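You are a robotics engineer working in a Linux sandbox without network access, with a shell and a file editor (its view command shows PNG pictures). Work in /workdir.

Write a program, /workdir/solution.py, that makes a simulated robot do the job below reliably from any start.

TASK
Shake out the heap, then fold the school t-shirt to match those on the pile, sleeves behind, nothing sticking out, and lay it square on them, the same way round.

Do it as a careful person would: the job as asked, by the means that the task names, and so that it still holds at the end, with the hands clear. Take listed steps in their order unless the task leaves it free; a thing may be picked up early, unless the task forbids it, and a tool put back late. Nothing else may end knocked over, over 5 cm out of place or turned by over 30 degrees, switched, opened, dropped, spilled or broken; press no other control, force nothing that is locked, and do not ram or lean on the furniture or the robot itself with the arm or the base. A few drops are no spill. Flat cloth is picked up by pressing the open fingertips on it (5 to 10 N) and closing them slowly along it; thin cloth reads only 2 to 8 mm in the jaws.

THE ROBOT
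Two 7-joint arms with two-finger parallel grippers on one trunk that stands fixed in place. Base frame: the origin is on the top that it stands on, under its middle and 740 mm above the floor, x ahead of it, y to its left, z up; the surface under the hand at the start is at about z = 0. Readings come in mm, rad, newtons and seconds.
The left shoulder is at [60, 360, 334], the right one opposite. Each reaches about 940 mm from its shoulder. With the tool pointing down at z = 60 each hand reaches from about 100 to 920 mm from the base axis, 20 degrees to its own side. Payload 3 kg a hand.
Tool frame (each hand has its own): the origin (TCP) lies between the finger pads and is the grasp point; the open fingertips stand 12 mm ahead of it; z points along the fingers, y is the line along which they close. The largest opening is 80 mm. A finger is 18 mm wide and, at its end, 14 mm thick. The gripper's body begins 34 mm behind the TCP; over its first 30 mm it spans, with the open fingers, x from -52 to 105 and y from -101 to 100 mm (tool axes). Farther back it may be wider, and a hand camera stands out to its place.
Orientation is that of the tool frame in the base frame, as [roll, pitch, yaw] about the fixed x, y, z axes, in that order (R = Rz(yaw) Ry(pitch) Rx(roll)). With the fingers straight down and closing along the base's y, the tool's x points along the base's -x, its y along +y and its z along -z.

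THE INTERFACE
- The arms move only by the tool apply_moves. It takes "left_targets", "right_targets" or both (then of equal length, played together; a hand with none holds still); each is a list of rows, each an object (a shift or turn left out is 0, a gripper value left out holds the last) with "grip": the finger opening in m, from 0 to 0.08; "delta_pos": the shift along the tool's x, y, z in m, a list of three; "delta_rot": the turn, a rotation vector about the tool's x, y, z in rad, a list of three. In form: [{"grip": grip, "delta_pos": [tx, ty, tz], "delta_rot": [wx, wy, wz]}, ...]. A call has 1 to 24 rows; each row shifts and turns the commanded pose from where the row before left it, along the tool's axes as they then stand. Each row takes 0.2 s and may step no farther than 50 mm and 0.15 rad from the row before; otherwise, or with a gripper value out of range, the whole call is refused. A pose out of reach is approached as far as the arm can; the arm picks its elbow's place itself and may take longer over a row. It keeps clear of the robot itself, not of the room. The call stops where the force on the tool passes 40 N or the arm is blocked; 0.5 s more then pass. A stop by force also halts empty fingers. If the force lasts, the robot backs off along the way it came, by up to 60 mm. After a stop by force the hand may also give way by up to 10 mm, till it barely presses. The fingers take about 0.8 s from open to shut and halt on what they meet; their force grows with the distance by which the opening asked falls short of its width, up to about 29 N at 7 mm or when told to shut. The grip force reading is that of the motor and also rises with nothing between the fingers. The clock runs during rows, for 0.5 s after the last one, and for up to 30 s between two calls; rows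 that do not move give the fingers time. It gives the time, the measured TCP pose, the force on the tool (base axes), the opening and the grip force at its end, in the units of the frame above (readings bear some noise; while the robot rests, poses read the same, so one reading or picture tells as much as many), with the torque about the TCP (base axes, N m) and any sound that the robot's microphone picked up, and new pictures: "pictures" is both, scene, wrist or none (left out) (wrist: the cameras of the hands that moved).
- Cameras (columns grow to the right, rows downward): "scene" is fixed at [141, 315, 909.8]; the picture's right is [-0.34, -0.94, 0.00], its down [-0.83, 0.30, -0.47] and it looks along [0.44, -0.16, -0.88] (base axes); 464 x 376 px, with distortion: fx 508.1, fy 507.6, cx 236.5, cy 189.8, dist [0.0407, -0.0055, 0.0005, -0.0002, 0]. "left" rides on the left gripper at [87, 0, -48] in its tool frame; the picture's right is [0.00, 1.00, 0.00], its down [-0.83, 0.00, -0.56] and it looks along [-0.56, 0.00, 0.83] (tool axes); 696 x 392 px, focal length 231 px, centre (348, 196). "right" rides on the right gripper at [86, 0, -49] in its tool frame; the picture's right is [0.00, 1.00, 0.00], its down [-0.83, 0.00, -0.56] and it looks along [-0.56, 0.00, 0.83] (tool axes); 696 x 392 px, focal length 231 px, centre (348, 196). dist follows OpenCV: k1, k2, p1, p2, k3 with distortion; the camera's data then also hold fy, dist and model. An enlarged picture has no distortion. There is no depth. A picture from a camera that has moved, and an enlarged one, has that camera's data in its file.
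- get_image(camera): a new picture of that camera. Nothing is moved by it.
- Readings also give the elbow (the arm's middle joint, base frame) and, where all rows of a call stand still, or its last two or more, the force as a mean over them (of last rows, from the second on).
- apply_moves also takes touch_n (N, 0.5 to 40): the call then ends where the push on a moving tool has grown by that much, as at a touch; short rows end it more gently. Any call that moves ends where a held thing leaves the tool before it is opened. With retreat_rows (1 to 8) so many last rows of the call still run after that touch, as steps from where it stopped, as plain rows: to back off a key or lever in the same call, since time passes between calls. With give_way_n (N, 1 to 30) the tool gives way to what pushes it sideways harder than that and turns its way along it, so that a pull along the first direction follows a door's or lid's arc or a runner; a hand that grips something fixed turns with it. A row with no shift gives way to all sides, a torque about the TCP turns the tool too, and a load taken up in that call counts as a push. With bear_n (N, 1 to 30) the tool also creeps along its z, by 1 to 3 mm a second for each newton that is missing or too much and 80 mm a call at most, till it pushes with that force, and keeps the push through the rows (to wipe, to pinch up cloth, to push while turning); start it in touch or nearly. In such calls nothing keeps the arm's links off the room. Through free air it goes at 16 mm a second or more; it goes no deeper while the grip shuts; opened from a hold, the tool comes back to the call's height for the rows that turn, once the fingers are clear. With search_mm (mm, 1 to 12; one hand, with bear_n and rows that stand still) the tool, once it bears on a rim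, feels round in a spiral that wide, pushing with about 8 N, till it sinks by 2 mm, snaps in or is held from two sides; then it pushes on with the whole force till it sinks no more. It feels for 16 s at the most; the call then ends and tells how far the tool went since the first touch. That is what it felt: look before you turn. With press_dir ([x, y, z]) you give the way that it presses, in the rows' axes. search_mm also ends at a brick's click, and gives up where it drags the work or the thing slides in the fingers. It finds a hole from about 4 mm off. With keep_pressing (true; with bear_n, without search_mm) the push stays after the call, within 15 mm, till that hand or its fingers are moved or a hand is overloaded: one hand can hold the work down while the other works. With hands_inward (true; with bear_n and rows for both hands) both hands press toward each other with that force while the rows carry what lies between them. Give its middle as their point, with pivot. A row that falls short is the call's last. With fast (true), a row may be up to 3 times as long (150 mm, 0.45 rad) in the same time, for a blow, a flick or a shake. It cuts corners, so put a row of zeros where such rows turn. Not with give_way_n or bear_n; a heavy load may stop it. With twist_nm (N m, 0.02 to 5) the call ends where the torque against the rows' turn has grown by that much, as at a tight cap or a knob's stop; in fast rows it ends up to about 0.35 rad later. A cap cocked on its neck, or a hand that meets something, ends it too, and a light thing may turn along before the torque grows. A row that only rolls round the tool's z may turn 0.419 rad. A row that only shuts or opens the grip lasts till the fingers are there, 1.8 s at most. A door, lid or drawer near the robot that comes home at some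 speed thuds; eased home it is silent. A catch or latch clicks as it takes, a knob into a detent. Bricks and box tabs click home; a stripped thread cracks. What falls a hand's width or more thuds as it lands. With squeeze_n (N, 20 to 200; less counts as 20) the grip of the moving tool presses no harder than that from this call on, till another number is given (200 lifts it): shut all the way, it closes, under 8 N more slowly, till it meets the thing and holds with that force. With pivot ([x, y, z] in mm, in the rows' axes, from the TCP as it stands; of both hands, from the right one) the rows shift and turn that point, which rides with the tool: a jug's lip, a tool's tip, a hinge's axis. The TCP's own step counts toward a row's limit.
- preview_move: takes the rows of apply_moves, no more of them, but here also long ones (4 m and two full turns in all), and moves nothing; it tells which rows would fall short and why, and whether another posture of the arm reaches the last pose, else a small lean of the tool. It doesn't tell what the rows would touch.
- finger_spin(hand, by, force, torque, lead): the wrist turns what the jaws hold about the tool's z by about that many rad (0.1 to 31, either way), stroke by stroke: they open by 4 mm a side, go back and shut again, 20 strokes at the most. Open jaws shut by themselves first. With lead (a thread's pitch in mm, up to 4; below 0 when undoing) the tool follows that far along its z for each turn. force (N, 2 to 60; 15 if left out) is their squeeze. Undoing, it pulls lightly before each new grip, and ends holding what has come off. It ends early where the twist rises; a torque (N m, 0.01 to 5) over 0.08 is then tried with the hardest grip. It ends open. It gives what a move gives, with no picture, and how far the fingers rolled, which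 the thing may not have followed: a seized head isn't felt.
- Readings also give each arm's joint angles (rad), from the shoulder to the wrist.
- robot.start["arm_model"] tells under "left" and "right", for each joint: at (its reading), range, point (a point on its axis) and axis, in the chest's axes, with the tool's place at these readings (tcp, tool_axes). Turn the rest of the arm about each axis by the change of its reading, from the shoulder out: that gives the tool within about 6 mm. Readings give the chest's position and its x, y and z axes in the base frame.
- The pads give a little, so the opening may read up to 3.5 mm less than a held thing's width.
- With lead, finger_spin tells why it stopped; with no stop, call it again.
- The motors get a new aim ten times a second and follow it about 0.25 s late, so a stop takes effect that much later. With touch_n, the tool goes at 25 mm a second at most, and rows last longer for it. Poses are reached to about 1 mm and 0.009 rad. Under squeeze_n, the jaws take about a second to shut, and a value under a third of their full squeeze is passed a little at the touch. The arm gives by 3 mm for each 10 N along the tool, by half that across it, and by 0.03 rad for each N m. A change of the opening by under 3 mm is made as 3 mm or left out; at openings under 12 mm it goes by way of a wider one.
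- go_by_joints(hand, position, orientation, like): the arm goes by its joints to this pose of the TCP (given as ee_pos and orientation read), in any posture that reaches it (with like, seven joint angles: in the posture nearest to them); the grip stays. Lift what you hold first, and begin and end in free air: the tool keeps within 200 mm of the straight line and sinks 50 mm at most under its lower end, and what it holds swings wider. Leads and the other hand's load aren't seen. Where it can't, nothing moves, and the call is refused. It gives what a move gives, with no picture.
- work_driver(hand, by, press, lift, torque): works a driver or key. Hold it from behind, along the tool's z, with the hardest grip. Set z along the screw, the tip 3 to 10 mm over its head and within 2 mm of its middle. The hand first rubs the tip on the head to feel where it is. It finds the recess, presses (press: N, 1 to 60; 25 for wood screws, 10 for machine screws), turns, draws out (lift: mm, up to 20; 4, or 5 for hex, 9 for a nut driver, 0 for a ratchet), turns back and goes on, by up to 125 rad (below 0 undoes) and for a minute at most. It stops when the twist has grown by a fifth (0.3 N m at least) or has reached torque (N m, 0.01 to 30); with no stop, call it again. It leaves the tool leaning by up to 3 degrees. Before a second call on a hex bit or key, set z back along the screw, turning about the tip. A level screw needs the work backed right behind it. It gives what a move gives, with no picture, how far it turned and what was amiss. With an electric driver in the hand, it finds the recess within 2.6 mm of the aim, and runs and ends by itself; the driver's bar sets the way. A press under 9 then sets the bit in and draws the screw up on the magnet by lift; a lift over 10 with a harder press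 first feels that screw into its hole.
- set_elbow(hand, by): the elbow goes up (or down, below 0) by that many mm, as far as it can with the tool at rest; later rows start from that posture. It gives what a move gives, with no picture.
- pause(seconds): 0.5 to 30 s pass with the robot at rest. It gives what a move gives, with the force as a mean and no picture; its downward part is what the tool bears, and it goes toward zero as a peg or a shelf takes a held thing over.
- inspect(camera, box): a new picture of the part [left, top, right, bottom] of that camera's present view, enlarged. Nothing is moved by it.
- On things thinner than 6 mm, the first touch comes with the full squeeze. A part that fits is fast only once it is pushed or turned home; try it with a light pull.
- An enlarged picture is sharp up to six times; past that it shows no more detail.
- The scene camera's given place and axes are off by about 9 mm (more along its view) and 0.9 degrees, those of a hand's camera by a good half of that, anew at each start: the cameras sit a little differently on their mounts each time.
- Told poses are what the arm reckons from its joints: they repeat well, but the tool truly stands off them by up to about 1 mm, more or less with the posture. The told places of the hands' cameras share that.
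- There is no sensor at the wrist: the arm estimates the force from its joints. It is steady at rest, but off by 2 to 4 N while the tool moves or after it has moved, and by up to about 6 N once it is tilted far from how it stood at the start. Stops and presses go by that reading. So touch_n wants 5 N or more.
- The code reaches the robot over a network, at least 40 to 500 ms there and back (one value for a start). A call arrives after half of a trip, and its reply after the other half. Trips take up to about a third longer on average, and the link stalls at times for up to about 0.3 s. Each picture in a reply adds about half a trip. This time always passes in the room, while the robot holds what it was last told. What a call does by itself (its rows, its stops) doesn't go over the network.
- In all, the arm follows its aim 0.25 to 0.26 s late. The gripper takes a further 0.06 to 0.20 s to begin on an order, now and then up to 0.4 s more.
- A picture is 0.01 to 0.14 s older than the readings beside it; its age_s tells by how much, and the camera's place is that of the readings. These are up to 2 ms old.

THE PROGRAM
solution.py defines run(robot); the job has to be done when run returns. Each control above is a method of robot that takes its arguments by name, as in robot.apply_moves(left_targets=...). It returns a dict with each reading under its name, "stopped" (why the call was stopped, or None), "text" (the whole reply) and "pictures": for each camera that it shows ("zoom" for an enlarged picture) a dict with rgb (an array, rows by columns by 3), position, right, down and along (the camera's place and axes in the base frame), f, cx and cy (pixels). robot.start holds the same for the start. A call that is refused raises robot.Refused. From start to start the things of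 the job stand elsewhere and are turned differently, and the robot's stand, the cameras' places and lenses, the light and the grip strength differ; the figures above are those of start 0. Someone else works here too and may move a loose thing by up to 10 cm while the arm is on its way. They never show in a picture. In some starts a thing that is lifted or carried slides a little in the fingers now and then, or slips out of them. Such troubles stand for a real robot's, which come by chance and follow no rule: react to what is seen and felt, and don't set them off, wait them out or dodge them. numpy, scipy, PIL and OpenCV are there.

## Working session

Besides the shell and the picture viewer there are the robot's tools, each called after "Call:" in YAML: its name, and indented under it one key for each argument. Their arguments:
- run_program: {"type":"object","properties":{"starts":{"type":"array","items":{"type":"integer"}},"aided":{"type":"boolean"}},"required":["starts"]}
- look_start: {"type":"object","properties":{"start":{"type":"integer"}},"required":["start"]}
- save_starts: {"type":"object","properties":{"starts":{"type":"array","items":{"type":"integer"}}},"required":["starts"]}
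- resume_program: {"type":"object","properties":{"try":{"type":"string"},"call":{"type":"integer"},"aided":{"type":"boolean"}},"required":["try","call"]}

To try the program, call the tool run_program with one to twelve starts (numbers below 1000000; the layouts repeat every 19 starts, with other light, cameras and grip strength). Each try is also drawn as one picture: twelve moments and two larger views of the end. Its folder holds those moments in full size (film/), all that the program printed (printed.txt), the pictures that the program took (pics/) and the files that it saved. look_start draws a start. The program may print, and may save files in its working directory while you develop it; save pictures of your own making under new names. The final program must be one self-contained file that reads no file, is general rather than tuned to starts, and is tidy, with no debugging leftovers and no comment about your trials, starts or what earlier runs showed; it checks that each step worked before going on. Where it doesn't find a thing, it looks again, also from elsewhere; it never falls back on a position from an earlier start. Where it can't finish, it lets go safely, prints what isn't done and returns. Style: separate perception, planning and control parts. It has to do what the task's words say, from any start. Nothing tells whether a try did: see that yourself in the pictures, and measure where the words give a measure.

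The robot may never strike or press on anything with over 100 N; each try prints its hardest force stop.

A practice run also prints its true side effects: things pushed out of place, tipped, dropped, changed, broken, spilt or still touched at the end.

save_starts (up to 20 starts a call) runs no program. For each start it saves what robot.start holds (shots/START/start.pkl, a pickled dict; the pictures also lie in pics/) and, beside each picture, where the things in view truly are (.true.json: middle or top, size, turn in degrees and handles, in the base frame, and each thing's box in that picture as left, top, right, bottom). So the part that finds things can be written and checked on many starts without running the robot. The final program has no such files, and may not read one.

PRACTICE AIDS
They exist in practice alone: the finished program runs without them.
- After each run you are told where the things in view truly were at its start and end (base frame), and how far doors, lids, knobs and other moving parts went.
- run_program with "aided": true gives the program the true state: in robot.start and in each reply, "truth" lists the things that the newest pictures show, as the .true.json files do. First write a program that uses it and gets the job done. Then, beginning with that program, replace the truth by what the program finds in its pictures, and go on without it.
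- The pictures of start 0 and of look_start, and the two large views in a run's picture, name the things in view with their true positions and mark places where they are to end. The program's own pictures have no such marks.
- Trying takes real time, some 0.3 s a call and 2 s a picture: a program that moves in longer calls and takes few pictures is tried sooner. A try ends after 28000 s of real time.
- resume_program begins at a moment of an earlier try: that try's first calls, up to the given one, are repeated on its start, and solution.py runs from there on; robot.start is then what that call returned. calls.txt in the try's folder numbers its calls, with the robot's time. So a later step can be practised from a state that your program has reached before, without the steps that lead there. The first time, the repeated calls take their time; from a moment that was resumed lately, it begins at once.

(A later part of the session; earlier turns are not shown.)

```bash
cd /workdir; cat src/e_plan.py src/f_fold.py
```

```text
# An action gives each working hand its key poses: over the cloth, down on it, shut on it,
# the way that it carries the cloth, and last its pose after letting go.

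HANG_ONE = 570.0                        # height at which the shirt hangs free from one point
DROP_SPREAD, DROP_HEM, DROP_SHOULDERS = 385.0, 425.0, 400.0     # how far it hangs down from two points
SWEET_SPOT = np.array([400.0, 0.0])     # where both hands work most easily
SIDES = (1, -1)                         # left and right


@dataclass
class Grip:
    """Where the fingers are to meet, and the heading in which the outer one scoops."""
    point: np.ndarray
    inward: float
    leeway: float = 0.8
    opening: float = 40.0
    height: float = TOUCH

    def starts(self):
        """The ways to take it, as (cost, first three key poses)."""
        offsets = np.linspace(-self.leeway, self.leeway, 2 * int(np.ceil(self.leeway / 0.27)) + 1)
        for offset, flip in itertools.product(offsets, (0, np.pi)):
            closing = self.inward + offset
            yaw, open_at = closing - np.pi / 2 + flip, self.point - unit(closing) * self.opening / 2
            yield 14 * abs(offset), [pose(open_at, HOVER, yaw), pose(open_at, self.height, yaw), pose(self.point, self.height, yaw)]


def opening_for(keys):
    return 2 * norm(keys[2, :2] - keys[1, :2])


def edge_grip(point, direction, depth=26.0, **more):
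    return Grip(point + depth * unit(direction), direction, **more)


def side_grip(frame, point, side, **more):
    """A grip straight in from the left or right edge of cloth that lies along a frame."""
    return edge_grip(frame.world(point), frame.angle - side * np.pi / 2, **more)


def risen(key):
    return key + [0, 0, HOVER - 20, 0, 0]


def best_plan(plans):
    return max(filter(None, plans), key=lambda plan: plan[0], default=None)


def places(room, footprint, angles, pinches=(), count=60):
    """Frames in which a footprint lies free and given (hand, point)s are in easy reach, best first."""
    ticks = np.arange(-300, 301, 15)
    shifts = np.stack(np.meshgrid(ticks, ticks), -1).reshape(-1, 2)
    found = []
    for cost, angle in angles:
        turned = Frame(np.zeros(2), angle)
        origins = SWEET_SPOT + shifts - turned.world(np.mean(footprint, 0))
        spare = room.free(origins[:, None] + turned.world(footprint)).min(-1)
        for hand, point in pinches:
            points = origins + turned.world(point)
            spare = np.min([spare, room.arms[hand].radius(points) - 275, room.free(points) - 45,
                            -room.table.distance(points) - 75], 0)
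        merit = np.minimum(spare, 25) - cost - 0.03 * norm(shifts)
        found += [(merit[k], Frame(origins[k], angle)) for k in np.argsort(-merit)[:150]]
    frames = []
    for _, frame in sorted(found, key=lambda pair: -pair[0]):
        if all(norm(frame.origin - f.origin) + 200 * abs(frame.angle - f.angle) > 22 for f in frames):
            frames.append(frame)
            yield frame
            if len(frames) == count:
                return


def around(angle, most=0.6):
    return [(25 * abs(offset), angle + offset) for offset in np.arange(-most, most + 0.01, 0.15)]


def plan_trail(room, grip, toward):
    """Lift the shirt by one point, so that it hangs out, and trail it down toward the left (+1) or right."""
    footprint = [(x, y) for x in (0, -130, -260, -390, -500) for y in (-85, 85)]
    plans = []
    for hand in HANDS:
        if not 275 < room.arms[hand].radius(grip.point) < 780:
            continue
        first, last = HANDS[::toward]
        pinches = [(first, (0, 0)), (last, (-470, 80)), (last, (-470, -80))]
        for frame in places(room, footprint, around(toward * np.pi / 2), pinches, count=8):
            start, end = frame.world([-HANG_ONE + 20, 0]), frame.origin
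            options = []
            for cost, keys in grip.starts():
                lifted = pose((2 * grip.point + SWEET_SPOT) / 3, 300, keys[0][3])
                for yaw in wrap(frame.angle + np.arange(4) * np.pi / 2, keys[0][3]):
                    way = [lifted, pose((start + SWEET_SPOT) / 2, HANG_ONE, yaw), pose(start, HANG_ONE - 20, yaw), pose(end, 28, yaw)]
                    options.append((cost + 2 * abs(yaw - keys[0][3]), keys + way + [risen(way[-1])]))
            plans.append(room.choose({hand: options}))
            if plans[-1]:
                break
    return best_plan(plans)


def lay_keys(frame, across, yaw, drop):
    """One hand's way from where the shirt hangs free to where it is laid; the lower end is dragged a little."""
    keys = [pose(frame.world([x, across]), z, yaw) for x, z in ((-drop - 40, drop + 35), (-drop + 60, drop - 45), (0, 24))]
    return keys + [risen(keys[-1])]


def plan_hang(room, grips, frame, width, drop):
    """Lift the shirt by two points, the first ending on the frame's left, and lay it in that frame."""
    span, middle = grips[0].point - grips[1].point, (grips[0].point + grips[1].point) / 2
    hang = frame.world([-0.7 * drop, 0])
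    plans = []
    for hands in (HANDS, HANDS[::-1]):
        natural = -np.pi / 2 + np.pi * (hands != HANDS)
        first, last = wrap(heading(span) + natural), wrap(frame.angle + np.pi / 2 + natural)
        if max(abs(first), abs(last)) > 2.1:
            continue
        turn, options = last - first, {}
        for hand, grip, side in zip(hands, grips, SIDES):
            options[hand] = []
            for cost, keys in grip.starts():
                carried = keys[0][3] + turn
                for extra in [0.0] + [wrap(frame.angle + flip - carried) for flip in (0, np.pi)]:
                    way = [pose(middle + (hang - middle) * t + side * unit(heading(span) + turn * t) * norm(span) / 2,
                                z, keys[0][3] + (turn + extra) * t)
                           for t, z in ((0, 110), (0.3, 270), (0.65, 400), (1, drop + 60))]
                    way += lay_keys(frame, side * width / 2, carried + extra, drop)
                    options[hand].append((cost + 3 * abs(extra), keys + way))
        plan = room.choose(options)
        plans.append(plan and (plan[0] - 4 * abs(turn), plan[1]))
    return best_plan(plans)


def plan_spread(room, grips):
    """Hang the shirt from two points and lay it out away from the robot; gives the action and its frame."""
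    footprint = [(20, 230), (20, -230), (-160, 170), (-160, -170), (-310, 165), (-310, -165), (-340, 0)]
    pinches = [("left", (-290, 140)), ("right", (-290, -140)), ("left", (0, 225)), ("right", (0, -225))]
    width = max(norm(grips[0].point - grips[1].point), 440)
    for frame in places(room, footprint, around(0.0), pinches, count=10):
        plan = best_plan(plan_hang(room, pair, frame, width, DROP_SPREAD) for pair in (grips, grips[::-1]))
        if plan:
            return *plan, frame
    return None


def plan_lay(room, holding, frame, width, drop):
    """The way down for a shirt that hangs from both hands, as near to the frame as they can."""
    across = frame.local([holding[hand][:2] for hand in HANDS])[:, 1]
    sides = np.sign(across - across.mean())
    for back, narrower in sorted(itertools.product((0, 15, 30, 60, 100), (0, 30, 80, 150)), key=sum):
        nearer = Frame(frame.world([-back, 0]), frame.angle)
        plan = room.choose({hand: [(0.0, [holding[hand]] + lay_keys(nearer, side * (width - narrower) / 2, holding[hand][3], drop))]
                            for hand, side in zip(HANDS, sides)})
        if plan:
            return plan[1]
    raise Trouble("no room to lay the shirt down")


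def plan_look(room, point, height, hands):
    """A pose from which one hand's camera looks down on a point; the first of the hands that is near enough."""
    for hand in sorted(hands, key=lambda hand: max(room.arms[hand].radius(point), 640)):
        arm = room.arms[hand]
        key = arm.at(arm.azimuth(point), np.clip(arm.radius(point) + 40, 300, 700), height, 0.45)
        if room.choose({hand: [(0.0, [key, key])]}):
            return hand, key
    raise Trouble("no pose to look from")


def plan_sightings(room, hand, point):
    """Poses from which a hand's camera sees a point from different sides and heights."""
    arm = room.arms[hand]
    keys = [arm.at(arm.azimuth(point) + aside, arm.radius(point) + out, z, lean) + [0, 0, 0, turn, 0]
            for aside, out, z, turn, lean in ((0.0, 90, 250, 0.0, 0.5), (0.45, 110, 390, -1.5, 0.0), (0.0, 60, 440, 0.0, 0.45),
                                              (-0.45, 110, 400, 1.4, 0.0), (0.0, 170, 420, 2.4, -0.2))]
    return [key for key in keys if room.choose({hand: [(0.0, [key, key])]})]


# The shirt is folded face down, hem away from the robot: first each side onto the back,
# then the collar end onto the hem, which turns the front up.

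HEM_GRIP = 20.0         # how far from the hem the shirt is taken at its corners
SHOULDER_GRIP = 376.0   # and at its shoulders
SHOULDER_OUTS = (152, 132, 112)
TRAIL_LENGTH = 170.0    # a towed packet turns about a point this far behind the grip


def plan_by_hem(room, shirt, place, order=1):
    """Hang the shirt from the corners of its hem and lay it out; order -1 turns it over."""
    grips = [edge_grip(shirt.hem.world(shirt.corner(side)), shirt.hem.angle + np.pi + side * np.pi / 4, depth=30, leeway=np.pi / 4)
             for side in SIDES[::order]]
    for back, shift in ((0, 0), (10, 0), (10, 20), (10, -20), (25, 0)):
        frame = Frame(place.world([-HEM_GRIP - back, shift]), place.angle)
        plan = plan_hang(room, grips, frame, norm(grips[0].point - grips[1].point), DROP_HEM)
        if plan:
            return plan[0] - back, plan[1], frame
    return None


def plan_by_shoulders(room, shirt, place):
    """Hang the face-down shirt from its shoulders and lay it out toward the robot, which leaves it smooth."""
    for out, back in itertools.product(SHOULDER_OUTS, (0, -12)):
        grips = [edge_grip(shirt.hem.world(shirt.shoulder(side, out)), shirt.hem.angle - side * 0.3, depth=23, leeway=0.9)
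                 for side in SIDES[::-1]]
        frame = Frame(place.world([-SHOULDER_GRIP - 0.45 * (150 - out) - back, 0]), place.angle + np.pi)
        plan = plan_hang(room, grips, frame, norm(grips[0].point - grips[1].point), DROP_SHOULDERS)
        if plan:
            return plan[0] + back + out - SHOULDER_OUTS[0], plan[1], frame
    return None


def arc(key, end, rise, roundness=1.0):
    """Key poses that carry an edge over a fold and set it down at the end point."""
    t = np.linspace(0, 1, 9)[1:, None]
    share = roundness * (1 - np.cos(np.pi * t)) / 2 + (1 - roundness) * t
    keys = key + np.r_[end - key[:3], 0, 0] * share + np.sin(np.pi * t) * [0, 0, rise, 0, 0]
    return [*keys, risen(keys[-1])]


def plan_side_fold(room, shirt, side, line):
    """Fold one side onto the back, by a point near the hem and by the top edge of the sleeve.

    The line gives the fold's distance from the shirt's axis at these two points.
    """
    hem, corner = shirt.hem, shirt.corner(side)
    back = HEM_GRIP - min(corner[0], 0)
    sleeve = shirt.shoulder(side, np.clip(side * shirt.sleeve(side)[1] - 14, 150, 185))
    grips = [side_grip(hem, (-back, side * max(shirt.reach(side, back + 6), abs(corner[1]))), side, depth=24, leeway=0.5, opening=36),
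             edge_grip(hem.world(sleeve), hem.angle - side * 0.4, depth=22, leeway=0.8, opening=36)]
    ways = []
    for grip, fold in zip(grips, line):
        back, out = hem.local(grip.point)
        end = np.r_[hem.world([back, 2 * side * fold - out]), 25]
        ways.append([(cost / 2, keys + arc(keys[2], end, 0.42 * norm(end[:2] - grip.point))) for cost, keys in grip.starts()])
    return best_plan(room.choose(dict(zip(hands, ways)), 15) for hands in (HANDS, HANDS[::-1]))


def plan_half_fold(room, hem, length, wanted):
    """Turn the collar end of the strip over onto the hem end, so that the packet has the wanted length."""
    take, plans = 46.0, []
    travel = 2 * (wanted - take) + 12
    for drag in (0, 20, 40, 65, 90):
        ways = []
        for side in SIDES:
            grip = Grip(hem.world([take - length, side * 78]), hem.angle, leeway=0.2, opening=44, height=TOUCH + 3)
            start = hem.world([take - length - drag, side * 78])
            end = np.r_[start + travel * unit(hem.angle), 34]
            ways.append([(cost + drag / 10, keys + [pose(start, 30, keys[2][3])] + arc(pose(start, 30, keys[2][3]), end, 0.42 * travel, 0.6))
                         for cost, keys in grip.starts()])
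        plans += [room.choose(dict(zip(hands, ways))) for hands in (HANDS, HANDS[::-1])]
    return best_plan(plans)


def best_place(room, planners):
    """The frame for the hem of the flat shirt that suits all these plans best."""
    pinches = [("left", (0, 135)), ("right", (0, -135)), ("left", (-378, 78)), ("right", (-378, -78))]
    rated = []
    for hem in places(room, FLAT_SHIRT[::25], around(0.0, 0.3), pinches, count=50):
        shirt = Shirt(None, hem, FLAT_WIDTH)
        merits = [plan[0] for plan in itertools.takewhile(bool, (planner(shirt) for planner in planners))]
        if len(merits) == len(planners):
            rated.append((min(merits) + 0.1 * sum(merits) - 10 * abs(hem.angle) + min(room.free(hem.world(FLAT_SHIRT)).min(), 20) / 2, hem))
        if len(rated) == 10:
            break
    if not rated:
        raise Trouble("no room on the table to lay the shirt out")
    return best_plan(rated)[1]


def working_places(room):
    """Where the shirt is laid by its hem, with its shoulders in reach, and where it is folded."""
    rough = best_place(room, [lambda shirt: plan_by_hem(room, shirt, shirt.hem), lambda shirt: plan_by_shoulders(room, shirt, shirt.hem)])
    return rough, best_place(room, [lambda shirt: plan_side_fold(room, shirt, -1, (90, 90)),
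                                    lambda shirt: plan_side_fold(room, shirt, 1, (90, 90)),
                                    lambda shirt: plan_half_fold(room, shirt.hem, shirt.length, 220),
                                    lambda shirt: plan_by_shoulders(room, Shirt(None, rough, FLAT_WIDTH), shirt.hem)])


def tow_path(start, goal, hold, handles):
    """The way of the grip, and the packet's heading along it, from one frame of the packet to another.

    The packet trails like a cart, so the way follows from a smooth curve for its pivot.
    """
    trail = heading([-8, 0] - hold)
    ends = [frame.world(hold + TRAIL_LENGTH * unit(trail)) for frame in (start, goal)]
    pulls = [-norm(ends[1] - ends[0]) * h * unit(frame.angle + trail) for frame, h in zip((start, goal), handles)]
    control = np.array([ends[0], ends[0] + pulls[0], ends[1] - pulls[1], ends[1]])
    t = np.linspace(0, 1, 25)[:, None]
    pivot = np.hstack([(1 - t) ** 3, 3 * t * (1 - t) ** 2, 3 * t * t * (1 - t), t ** 3]) @ control
    behind = np.unwrap(heading(-np.hstack([(1 - t) ** 2, 2 * t * (1 - t), t * t]) @ np.diff(control, axis=0)))
    way = pivot - TRAIL_LENGTH * unit(behind)
    steering = np.abs(wrap(heading(-np.diff(way, axis=0)) - behind[1:]))
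    return way, behind - behind[0] + start.angle, (steering * np.linspace(0.75, 1, len(steering))).max()


def plan_tow(room, packet):
    """Take the packet by a side edge near its fold, and draw it over the table and up onto the pile."""
    side = np.sign(packet.frame.local(room.pile.frame.origin)[1])
    edge = np.array([50 - packet.size[0] / 2, side * packet.size[1] / 2])
    grip = side_grip(packet.frame, edge, side, depth=30, leeway=0.2, opening=56, height=TOUCH + 8)
    hold = packet.frame.local(grip.point)
    ways = [tow_path(packet.frame, room.pile.frame, hold + [0, side * 2], handles)
            for handles in itertools.product((0.15, 0.22, 0.33, 0.45), (0.33, 0.45, 0.6))]
    options = []
    for way, angles, steering in sorted(ways, key=lambda way: way[2])[:4]:
        to_go = np.r_[np.cumsum(norm(np.diff(way, axis=0))[::-1])[::-1], 0]
        heights = np.minimum(np.interp(room.pile.distance(way), [20, 115], [PILE_TOP + 75, 34]),
                             np.interp(to_go, [0, 70], [PILE_TOP + 27, PILE_TOP + 75]))
        for cost, keys in grip.starts():
            towed = [pose(point, z, keys[2][3] + angle - angles[0]) for point, z, angle in zip(way, heights, angles)]
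            options.append((cost + 40 * steering, keys + towed + [risen(towed[-1])]))
    return best_plan(room.choose({hand: options}) for hand in HANDS)
```

```bash
cd /workdir; cat src/g_control.py
```

```text
# ------------------------------------------------------------------- control

class Hands:
    """Moves the two hands and checks what comes of it."""

    def __init__(self, robot, room):
        self.robot, self.room, self.reading = robot, room, robot.start
        self.shut = set()
        self.mounts = dict.fromkeys(HANDS, np.zeros(6))

    def send(self, control, **arguments):
        try:
            self.reading = getattr(self.robot, control)(**arguments)
        except self.robot.Refused as refusal:
            raise Trouble(f"refused: {refusal}") from refusal
        return self.reading

    def placed(self, hand):
        turn = Rotation.from_euler("xyz", self.reading[hand + "_orientation"]).as_matrix()
        return np.array(self.reading[hand + "_ee_pos"], float), turn

    def pose(self, hand):
        position, turn = self.placed(hand)
        azimuth = self.room.arms[hand].azimuth(position)
        lean = np.arctan2(-turn[:2, 2] @ unit(azimuth), -turn[2, 2])
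        upright = Rotation.from_rotvec(-lean * np.r_[unit(azimuth + np.pi / 2), 0]).as_matrix() @ turn
        return np.r_[position, heading(-upright[:, 0]), lean]

    def poses(self):
        return {hand: self.pose(hand) for hand in HANDS}

    def width(self, hand):
        return self.reading[hand + "_grip_width"]

    def rows(self, paths, step, turn_step):
        """Rows that take the hands through their key poses together."""
        keys = {}
        for hand, path in paths.items():
            here = self.pose(hand)
            here[3:] = wrap(here[3], path[0][3]), path[0][4]
            keys[hand] = np.array([here, *path])
        gaps = np.max([np.maximum(norm(np.diff(k[:, :3], axis=0)) / step, np.abs(np.diff(k[:, 3:], axis=0)).max(-1) / turn_step)
                       for k in keys.values()], 0)
        elapsed = np.r_[0, np.cumsum(np.maximum(gaps, 1e-6))]
        ticks = np.linspace(0, elapsed[-1], int(np.ceil(elapsed[-1])) + 1)[1:]
        moves = {}
        for hand, k in keys.items():
            arm = self.room.arms[hand]
            dense = arm.eased(np.stack([np.interp(ticks, elapsed, column) for column in k.T], -1))
            position, turn = self.placed(hand)
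            turns = np.concatenate([[turn], arm.rotation(dense)])
            moves[hand] = (turns, np.diff([position, *dense[:, :3]], axis=0),
                           Rotation.from_matrix(turns[:-1].transpose(0, 2, 1) @ turns[1:]).as_rotvec())
        parts = np.ceil(np.max([norm(move[2]) for move in moves.values()], 0) / 0.145 + 1e-9).astype(int)
        return {hand: [{"delta_pos": list(shift @ start @ Rotation.from_rotvec(spin * k / n).as_matrix() / n / 1000),
                        "delta_rot": list(spin / n)}
                       for start, shift, spin, n in zip(*move, parts) for k in range(n)]
                for hand, move in moves.items()}

    def follow(self, paths, step=45.0, opening=None):
        """Go through the key poses, and check that the hands arrive."""
        rows = self.rows(paths, step, 0.13)
        for hand, width in (opening or {}).items():
            rows[hand][0]["grip"] = width / 1000
        for first in range(0, len(next(iter(rows.values()))), 24):
            reply = self.send("apply_moves", **{hand + "_targets": r[first:first + 24] for hand, r in rows.items()})
            if reply["stopped"] or "out of reach" in reply["text"]:
                break
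        if any(norm(self.placed(hand)[0] - path[-1][:3]) > 12 for hand, path in paths.items()):
            raise Trouble(reply["stopped"] or "a hand fell short of its way")

    def straighten(self):
        """Bring an empty arm whose elbow has wandered back into its upright plane."""
        for hand, arm in self.room.arms.items():
            off = np.abs(self.reading[hand + "_joint angles"] - arm.joints(self.pose(hand)))
            if off[2] > 0.9 or off[4] > 1.2:
                with contextlib.suppress(Trouble):
                    if self.pose(hand)[2] < CRUISE:
                        self.follow({hand: [np.r_[self.pose(hand)[:2], CRUISE + 10, self.pose(hand)[3:]]]})
                    here = arm.eased(self.pose(hand))
                    self.send("go_by_joints", hand=hand, position=list(here[:3]), like=list(arm.joints(here)),
                              orientation=list(Rotation.from_matrix(arm.rotation(here)).as_euler("xyz")))

    def travel(self, goal, opening=None):
        """Take the empty hands to their poses; a hand without one is parked."""
        goal = {hand: goal.get(hand, self.room.parked(hand)) for hand in HANDS}
        for last_try in (False, True):
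            self.straighten()
            try:
                return self.follow(self.room.route(self.poses(), goal, wary=last_try), opening=opening)
            except Trouble:
                if last_try:
                    raise

    def scoop(self, action, press):
        """Press the open fingertips on the cloth and draw the outer one in to the inner one."""
        self.follow({hand: [keys[1] + [0, 0, 25, 0, 0], keys[1] + [0, 0, 6, 0, 0]] for hand, keys in action.items()})
        rows = {}
        for hand, keys in action.items():
            shift, opening = (keys[2, :3] - keys[1, :3]) @ self.placed(hand)[1] / 4000, opening_for(keys) / 1000
            closing = [{"grip": opening * share, "delta_pos": list(shift)} for share in (0.75, 0.5, 0.25, 0)]
            rows[hand + "_targets"] = [{"grip": opening}] * 3 + closing + [{"grip": 0.0, "delta_pos": [1e-5, 0, 0]}] * 2
        self.shut |= set(action)
        self.send("apply_moves", bear_n=press, **rows)

    def pinch(self, action, press=6.5):
        """Take hold of the cloth; a hand that comes up empty tries once more, a little farther in."""
        self.travel({hand: keys[0] for hand, keys in action.items()}, {hand: opening_for(keys) for hand, keys in action.items()})
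        self.scoop(action, press)
        again = {hand: keys + 0.4 * (keys[2] - keys[1]) for hand, keys in action.items() if not self.holds(hand)}
        if again:
            self.let_go(again, max(map(opening_for, again.values())))
            self.scoop(again, 9.0)
        self.check_hold(action)

    def holds(self, hand):
        return 0.8 < self.width(hand) < 25

    def check_hold(self, hands):
        if not all(map(self.holds, hands)):
            raise Trouble("no cloth between the fingers")

    def carry(self, paths, step=45.0):
        self.follow(paths, step)
        self.check_hold(paths)

    def shake(self, hands, stroke, times=2):
        """Flick the held shirt to and fro along a vector."""
        rows = {}
        for hand in hands:
            local = np.asarray(stroke) @ self.placed(hand)[1] / 1000
            rows[hand + "_targets"] = [{"delta_pos": list(local * way)} for way in (1, -1) * times + (0, 0)]
        self.send("apply_moves", fast=True, **rows)
        self.check_hold(hands)

    def stretch(self, most):
        """Draw the hands apart till the cloth is taut between them; gives their distance."""
        span = self.placed("left")[0] - self.placed("right")[0]
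        count = int(np.clip(np.ceil((most - norm(span)) / 40), 1, 24))
        step = span / norm(span) * max(most - norm(span), 2) / 2000 / count
        self.send("apply_moves", touch_n=5, **{
            hand + "_targets": [{"delta_pos": list(side * step @ self.placed(hand)[1])}] * count
            for hand, side in zip(HANDS, (1, -1))})
        self.check_hold(HANDS)
        return norm(self.placed("left")[0] - self.placed("right")[0])

    def let_go(self, hands, opening=36.0):
        """Open the fingers and lift them clear."""
        self.send("apply_moves", **{hand + "_targets": [{"grip": opening / 1000}] for hand in hands})
        self.shut -= set(hands)
        poses = {hand: self.pose(hand) for hand in hands}
        low = {hand: [here + [0, 0, 25, 0, 0], np.r_[here[:2], max(HOVER, here[2] + 50), here[3:]]]
               for hand, here in poses.items() if here[2] < HOVER - 5}
        if low:
            self.follow(low, 30)

    def set_down(self):
        """After a mishap, lower whatever is still held and let go of it."""
        poses = {hand: self.pose(hand) for hand in self.shut}
        if any(map(self.holds, poses)):
            floors = {hand: 45 + PILE_TOP * (self.room.pile.distance(here[:2]) < 110) for hand, here in poses.items()}
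            with contextlib.suppress(Trouble):
                self.follow({hand: [np.r_[here[:2], min(here[2], floors[hand]), here[3:]]] for hand, here in poses.items()})
        self.let_go(HANDS, 50)

    def picture(self, hand):
        return corrected(self.robot.get_image(camera=hand)["pictures"][hand], self.mounts[hand])

    def close_up(self, hand, picture, points, z, margin=25.0):
        """An enlarged picture of the part of a view that holds these points."""
        corners = np.concatenate([points + margin * unit(k * np.pi / 2) for k in range(4)])
        column, row, _ = project(picture, corners, z)
        rows, columns = picture["rgb"].shape[:2]
        box = np.clip([column.min(), row.min(), column.max(), row.max()], 0, [columns, rows] * 2)
        return corrected(self.robot.inspect(camera=hand, box=[int(v) for v in box])["pictures"]["zoom"], self.mounts[hand])
```

```bash
cd /workdir; cat src/h_job.py; cat dev/hooks.py dev/trace.py
```

```text
# ------------------------------------------------------------------- the job

TIME_ALLOWED = 520.0    # seconds after which nothing is begun anew
SOFT_EDGE = 10.0        # a folded shirt is this much larger than it looks from above


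class Job:
    """Looks before every step, and takes the step that the shirt's state calls for."""

    def __init__(self, robot):
        self.room = Room({hand: Arm(robot.start, hand) for hand in HANDS})
        self.hands = Hands(robot, self.room)
        self.where = None       # the middle of the shirt, as last seen or laid
        self.rough = None       # where the hem is to lie when the shirt is first laid out
        self.place = None       # and where for folding
        self.size = None        # length and width of the shirts on the pile
        self.steps, self.mishaps = [], 0
        self.dice = np.random.default_rng(0)

    def time_left(self):
        return self.hands.reading["time"] < TIME_ALLOWED

    def survey(self):
        """Find the table, the pile and the heap."""
        room, pictures = self.room, []
        for azimuth in (-0.35, 0.45):
            self.hands.travel({hand: arm.at(azimuth * np.sign(arm.shoulder[1]), 360, 540, 0.5)
                               for hand, arm in room.arms.items()}, dict.fromkeys(HANDS, 80))
            pictures += [self.hands.picture(hand) for hand in HANDS]
        table = find_table(pictures)
        if table is None:
            raise Trouble("the table is not to be seen")
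        plan = Map(Frame(np.zeros(2), 0.0), 1000, 3)
        views = [find_patches(picture, plan, 40, lambda points: table.distance(points) < 350) for picture in pictures]
        piles = [box for box in map(find_pile, views) if box]
        if not piles:
            raise Trouble("the pile is not to be seen")
        room.pile = min(piles, key=lambda box: box.size.prod())
        heaps = [p for view in views for p in view if p.whole and room.pile.distance(p.centre) > 60 and p.area > 15000]
        if not heaps:
            raise Trouble("the heap is not to be seen")
        heap = min(heaps, key=lambda patch: max(table.distance(patch.centre), 0) + patch.area / 1000)
        self.where = heap.centre
        known = table.frame.local([*table.corners(), *(heap.centre + 70 * unit(table.frame.angle + np.arange(4) * np.pi / 2))])
        room.table = Box.between(table.frame, known.min(0), known.max(0))

    def view(self, point, height):
        """Look down on a point; gives the hand that looks, and its picture."""
        hand, key = plan_look(self.room, point, height, self.eyes())
        self.hands.travel({hand: key}, dict.fromkeys(HANDS, 80))
        return hand, self.hands.picture(hand)

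    def eyes(self):
        """The hands, first the one on the pile's side, whose camera does the measuring."""
        return sorted(HANDS, key=lambda hand: self.room.arms[hand].radius(self.room.pile.frame.origin))

    def calibrate(self):
        """Find out how the measuring camera sits, by looking at the print on the pile from several sides."""
        hand, point, sightings = self.eyes()[0], self.room.pile.frame.origin, []
        for key in plan_sightings(self.room, hand, point):
            with contextlib.suppress(Trouble):
                self.hands.travel({hand: key})
                picture = self.hands.picture(hand)
                for patch in find_patches(picture, Map(Frame(point, 0.0), 200), PILE_TOP)[:1]:
                    disc = patch.marks()[0]
                    if len(disc) > 1200:
                        sightings.append((picture, disc.mean(0)))
        if len(sightings) > 2:
            self.hands.mounts[hand] = fit_mount(sightings)

    def look_at_pile(self, z):
        """A close top view of the pile and of whatever touches it."""
        point = self.room.pile.frame.origin
        for attempt in range(3):
            hand, picture = self.view(point, 440 + 50 * attempt)
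            patches = find_patches(picture, Map(Frame(point, 0.0), 450, 2), z)
            if patches:
                patch = min(patches, key=lambda patch: norm(patch.centre - point))
                close = self.hands.close_up(hand, picture, patch.ring, z, 80)
                patches = find_patches(close, Map(Frame(patch.centre, 0.0), 300), z)
            if patches:
                return min(patches, key=lambda patch: norm(patch.centre - point))
        raise Trouble("the pile is not to be seen")

    def measure_pile(self):
        """Find out exactly where the pile is now."""
        pile = find_packet(self.look_at_pile(PILE_TOP - 5))
        if pile is None:
            raise Trouble("the pile is covered")
        moved = norm(pile.box.frame.origin - self.room.pile.frame.origin) > 25
        self.room.pile, self.size = pile.box, pile.box.size + SOFT_EDGE
        if moved or self.place is None:
            self.rough, self.place = working_places(self.room)

    def look(self, z=6.0):
        """A close top view of the shirt."""
        room = self.room

        def allowed(points):
            return ~hidden_by(room.pile, picture, points, z) & (room.table.distance(points) < 120)

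        for attempt in range(5):
            hand, picture = self.view(self.where, 440 + 30 * attempt)
            pile = find_pile(find_patches(picture, Map(room.pile.frame, 330, 2), PILE_TOP - 5))
            if pile and attempt == 0 and hand == self.eyes()[0] and norm(pile.frame.origin - room.pile.frame.origin) > 35:
                self.measure_pile()
                continue
            patches = find_patches(picture, Map(Frame(self.where, 0.0), 900, 3), z, allowed)
            if not patches:
                self.where = SWEET_SPOT + 150 * unit(attempt * 2.1)
                continue
            off, self.where = norm(patches[0].centre - self.where), patches[0].centre
            if off < 110 and patches[0].whole or attempt > 2:
                close = self.hands.close_up(hand, picture, patches[0].ring, z)
                patches = find_patches(close, Map(Frame(self.where, 0.0), 380), z, allowed)
                if patches:
                    return patches[0]
        raise Trouble("the shirt is not to be seen")

    @contextlib.contextmanager
    def guarded(self):
        """If a step goes wrong, say so and let go, ready to look again."""
        try:
            yield
        except Trouble as trouble:
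            print("Looking again:", trouble)
            self.mishaps += 1
            self.hands.set_down()

    # Opening the shirt out

    def shake_out(self, patch, choices=()):
        """Lift the shirt by one end, shake it out and trail it down on the table.

        The choices, tried first, are a point to take and the side on which it is to end.
        """
        points = np.r_[patch.ring[find_tips(patch)], patch.ring[::40]]
        merit = norm(points - patch.centre) + self.dice.uniform(0, min(40 * self.steps.count("shake"), 150), len(points))
        choices = [*choices, *((point, -1) for point in points[np.argsort(-merit)][:12])]
        plans = (plan_trail(self.room, edge_grip(point, inward(patch, point)), toward) for point, toward in choices)
        plan = next(filter(None, plans), None)
        if plan is None:
            raise Trouble("the shirt lies out of reach")
        (hand, keys), = plan[1].items()
        self.steps.append("shake")
        self.hands.pinch(plan[1])
        self.hands.carry({hand: keys[3:5]})
        self.hands.shake([hand], [0, 0, -110], 3)
        self.hands.carry({hand: keys[5:6]})
        self.hands.carry({hand: keys[6:7]})
        self.where = (keys[5, :2] + keys[6, :2]) / 2
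        self.hands.let_go([hand])

    def lay(self, ways, frame):
        self.hands.carry({hand: keys[-4:-3] for hand, keys in ways.items()})
        self.hands.carry({hand: keys[-3:-1] for hand, keys in ways.items()})
        self.where = frame.world([-180, 0])
        self.hands.let_go(HANDS)

    def spread(self, action, frame):
        """Hang the shirt from two points, pull it taut and lay it out."""
        self.hands.pinch(action)
        self.hands.carry({hand: keys[3:7] for hand, keys in action.items()})
        width = self.hands.stretch(570) - 28
        self.lay(plan_lay(self.room, self.hands.poses(), frame, width, DROP_SPREAD), frame)

    def lay_flat(self, action, frame):
        """Hang the shirt from its hem or its shoulders and lay it out."""
        self.hands.pinch(action)
        self.hands.carry({hand: keys[3:7] for hand, keys in action.items()})
        self.lay(action, frame)

    def open_out(self, patch, shirt):
        """Take the best step that brings the shirt nearer to lying flat and face down."""
        room, face = self.room, shirt.face() if shirt else 0

        def by_points(points):
            return plan_spread(room, [edge_grip(point, inward(patch, point)) for point in points])

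        def by_hem():
            orders = (-face,) if shirt.length > FLAT_LENGTH else SIDES
            return best_plan(plan_by_hem(room, shirt, self.rough, order) for order in orders)

        sleeves, ends = find_sleeves(patch), farthest_pair(patch)
        if shirt:
            sleeves = None if shirt.length > FLAT_LENGTH else shirt.hem.world([shirt.sleeve(side) for side in SIDES])
        choices = [("shoulders", face < 0 and shirt.shows_shoulders(), lambda: plan_by_shoulders(room, shirt, self.place), self.lay_flat),
                   ("hem", shirt is not None, by_hem, self.lay_flat),
                   ("sleeves", sleeves is not None, lambda: by_points(sleeves), self.spread),
                   ("ends", not shirt and norm(ends[0] - ends[1]) > 435, lambda: by_points(ends), self.spread)]
        for name, suits, planner, step in choices:
            if suits and self.steps and self.steps[-3:] != [name] * 3 and (plan := planner()):
                self.steps.append(name)
                return step(*plan[1:])
        crosswise = [(shirt.hem.world(shirt.sleeve(side)), -side * face) for side in SIDES] if face else []
        return self.shake_out(patch, crosswise)

    # Folding

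    def turn_over(self, plan, step=45.0):
        """Carry the cloth over a fold."""
        if plan is None:
            raise Trouble("no room for the fold")
        with self.guarded():
            self.hands.pinch(plan[1])
            self.hands.carry({hand: keys[3:-1] for hand, keys in plan[1].items()}, step)
            self.hands.let_go(plan[1])

    def fold_line(self, shirt, side):
        """How far from the shirt's axis a side is to be folded, at the hem and at the shoulder."""
        half, other = self.size[1] / 2 - 5, shirt.edge(-side)
        if other.max() > half + 40:
            return half + side * np.array([0, 0.7 * shirt.neck()])
        return np.clip(self.size[1] - 5 - np.array([other[:3].mean(), other[-4:].mean()]), half - 14, half + 14)

    def can_fold(self, shirt):
        return (all(plan_side_fold(self.room, shirt, side, self.fold_line(shirt, side)) for side in SIDES)
                and plan_half_fold(self.room, shirt.hem, shirt.length, self.size[0]))

    def fold_sides(self, shirt):
        """Fold one side after the other onto the back; gives the strip."""
        half = self.size[1] / 2
        for _ in range(5):
            edges = {side: shirt.edge(side) for side in SIDES}
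            unfolded = [side for side in SIDES if edges[side].min() > half + 40]
            if any(np.abs(edges[side] - half).max() > 30 for side in SIDES if side not in unfolded):
                break
            if not unfolded:
                return find_strip(shirt.patch, shirt.hem)
            side = max(unfolded, key=lambda side: edges[side].max())
            self.turn_over(plan_side_fold(self.room, shirt, side, self.fold_line(shirt, side)))
            shirt = Shirt(self.look(8), shirt.hem, shirt.width)
        raise Trouble("a side did not fold straight")

    def fold(self, shirt):
        """Fold the flat shirt into a packet."""
        self.steps.append("fold")
        strip = self.fold_sides(shirt)
        if abs(strip.width - self.size[1]) > 25 or np.abs(strip.outline[:, 1]).max() > strip.width / 2 + 20:
            raise Trouble("the sides did not fold straight")
        self.turn_over(plan_half_fold(self.room, strip.hem, strip.length, self.size[0]))
        self.where = strip.hem.world([-110, 0])

    # Laying it on the pile

    def stack(self, packet):
        """Draw the packet onto the pile; gives what is amiss with it there."""
        plan = plan_tow(self.room, packet.box)
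        if plan is None:
            raise Trouble("no clear way onto the pile")
        (hand, keys), = plan[1].items()
        self.steps.append("stack")
        self.hands.pinch(plan[1], 8.0)
        self.hands.carry({hand: keys[3:-1]}, 25)
        self.hands.let_go([hand], 50)
        top = find_packet(self.look_at_pile(PILE_TOP + 12))
        return top.faults(self.size) if top else ["not folded"]

    def step(self):
        """Look and take one step; gives the list of faults once the shirt is on the pile."""
        folded = self.steps[-1:] in (["fold"], ["stack"])
        if folded:
            self.measure_pile()
        patch = self.look(18 if folded else 6)
        packet = find_packet(patch) if folded else None
        if packet and not (packet.faults(self.size) and self.time_left()):
            return self.stack(packet)
        shirt = find_shirt(patch)
        if self.steps and shirt and shirt.face() < 0 and shirt.is_flat(2 * self.steps.count("shoulders")) and self.can_fold(shirt):
            return self.fold(shirt)
        return self.open_out(patch, shirt)

    def work(self):
        self.survey()
        self.calibrate()
        self.measure_pile()
        while self.mishaps < 15 and (self.time_left() or self.steps[-1:] == ["fold"]):
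            with self.guarded():
                faults = self.step()
                if faults is not None:
                    return faults
        return ["the shirt is not folded and on the pile"]


def run(robot):
    job = Job(robot)
    try:
        faults = job.work()
    except Trouble as trouble:
        faults = [str(trouble)]
    with contextlib.suppress(Trouble):
        job.hands.set_down()
        job.hands.travel({})
    print("Not done: " + ", ".join(faults) if faults else "Done: the shirt lies folded on the pile.")


# dev hooks
import builtins, pickle, time, traceback, os
np.set_printoptions(precision=1, suppress=True, linewidth=200)
T0=time.time()
def log(*a):
    with open('log.txt','a') as f: builtins.print(*a,file=f)
class Spy:
    def __init__(s,robot): s.r=robot; s.start=robot.start; s.Refused=robot.Refused; s.n=0; s.truth={}; s.note(robot.start)
    def note(s,r):
        for t in r.get('truth') or []:
            k=t['name']
            if k.startswith('folded'): k+=' top' if t['centre'][2]>30 else ' low'
            s.truth['shirt' if 'own_corners' in t else k]=t
    def __getattr__(s,name):
        def f(**kw):
            r=getattr(s.r,name)(**kw); s.n+=1; s.note(r)
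            if name not in('get_image','inspect'):
                hs=[h for h in HANDS if h+'_targets' in kw or kw.get('hand')==h]
                log(f"#{s.n} {name[:5]} {[k for k in kw if 'targets' not in k and k not in('position','orientation','like')] or ''} t={r['time']:.0f}/{time.time()-T0:.0f}",*[f"{h[0]}:{np.round(r[h+'_ee_pos']).astype(int)} F{np.round(r[h+'_wrist_force']).astype(int)} w{r[h+'_grip_width']} q{np.round(r[h+'_joint angles'],1) if abs(r[h+'_joint angles'][2])>0.9 or 'approach' in r['text'] else ''}" for h in hs],(r['stopped'] or '')[:150],*[l[:200] for l in r['text'].split('\n') if 'approach' in l])
            return r
        return f
def keep(name,patch,spy,**more):
    pickle.dump(dict(origin=patch.plan.frame.origin,half=patch.plan.half,step=patch.plan.step,rgb=np.clip(patch.rgb,0,255).astype('u1'),mask=np.packbits(patch.mask),truth=dict(spy.truth),call=spy.n,**more),open(name+'.pkl','wb'))
def resumed(robot,k=16):
    if 'arm_model' not in robot.start:
        st=pickle.load(open(f'/workdir/shots/{k}/start.pkl','rb'))
        for key in ('arm_model','chest axes','chest position'): robot.start[key]=st[key]
    return Spy(robot)
def shirt(spy):
    t=spy.truth.get('shirt')
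    if t: log('   shirt',t['own_corners'],'neck',t['neck'],'open',t['lies_open'],'top',t['top_z'],'c',t['centre'],[(k[-3:],v['centre'][:2],v.get('turn')) for k,v in spy.truth.items() if k.startswith('folded')])
def snap(name,picture,centre,half,z,step=1.0):
    rgb,_=Map(Frame(np.array(centre,float),0.0),half,step).draw(picture,z); cv2.imwrite(name+'.png',np.clip(rgb,0,255).astype('u1')[::-1,::-1,::-1])
def variant():
    k=0
    while True:
        try: os.mkdir(f'/workdir/tmp/var{k}'); log('VARIANT',k); return k
        except FileExistsError: k+=1
_run=run
def run(robot):
    spy=Spy(robot) if 'arm_model' in robot.start else resumed(robot); count=[0]
    global print
    def print(*a): builtins.print(*a); log('PRINT',*a)
    def wrap_look(name):
        old=getattr(Job,name)
        def f(self,*a):
            p=old(self,*a); k=count[0]; count[0]+=1
            keep(f'v{k:02d}',p,spy,steps=list(self.steps),kind=name,room=(self.room.table.frame.origin,self.room.table.frame.angle,self.room.table.size,self.room.pile.frame.origin,self.room.pile.frame.angle,self.room.pile.size))
            log(f'LOOK v{k:02d} {name}{a} call {spy.n} t={self.hands.reading["time"]:.0f} after {self.steps[-1:]} area {p.area:.0f}'); shirt(spy)
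            try:
                s=find_shirt(p); q=find_packet(p)
                if s: log(f'   SHIRT hem {s.hem.origin} {s.hem.angle:.2f} w {s.width:.0f} L {s.length:.0f} face {s.face()} flat {s.is_flat(0)} corners {[round(norm(s.corner(q)-[0,q*s.width/2])) for q in SIDES]} neck {s.neck():.0f} sleeves {s.sleeve(1)} {s.sleeve(-1)}')
                if q: log(f'   PACKET {q.box.frame.origin} {np.degrees(q.box.frame.angle):.1f} {q.box.size} excess {q.excess:.0f} disc {q.disc} fill {p.area/q.box.size.prod():.2f}',self.size is not None and q.faults(self.size))
            except Exception: log(traceback.format_exc())
            return p
        setattr(Job,name,f)
    wrap_look('look'); wrap_look('look_at_pile')
    def wrap_fn(name,show):
        old=globals()[name]
        def f(*a,**k):
            t=time.time(); r=old(*a,**k); log(f'   {name} {time.time()-t:.1f}s',r and show(r)); return r
        globals()[name]=f
    wrap_fn('working_places',lambda r:[(q.origin,round(q.angle,2)) for q in r]); wrap_fn('plan_tow',lambda r:(round(r[0]),list(r[1])))
    wrap_fn('plan_spread',lambda r:(r[2].origin,round(r[2].angle,2))); wrap_fn('find_strip',lambda r:(r.hem.origin,round(r.hem.angle,2),round(r.width),round(r.length),r.reach(1,np.arange(20,400,40)),r.reach(-1,np.arange(20,400,40))))
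    for nm in ('lay_flat','spread'):
        def mk(old,nm):
            def f(self,a,fr): log('   STEP',self.steps[-1],fr.origin,round(fr.angle,2),{h:np.round(self.room.arms[h].eased(k[2]),2) for h,k in a.items()}); return old(self,a,fr)
            return f
        setattr(Job,nm,mk(getattr(Job,nm),nm))
    old_line=Job.fold_line
    def fl(self,s,side): r=old_line(self,s,side); log('   LINE',side,r,'edges',s.edge(1),s.edge(-1)); return r
    Job.fold_line=fl
    try: (globals().get('main') or _run)(spy)
    except Exception: log(traceback.format_exc())
    log('END')
```

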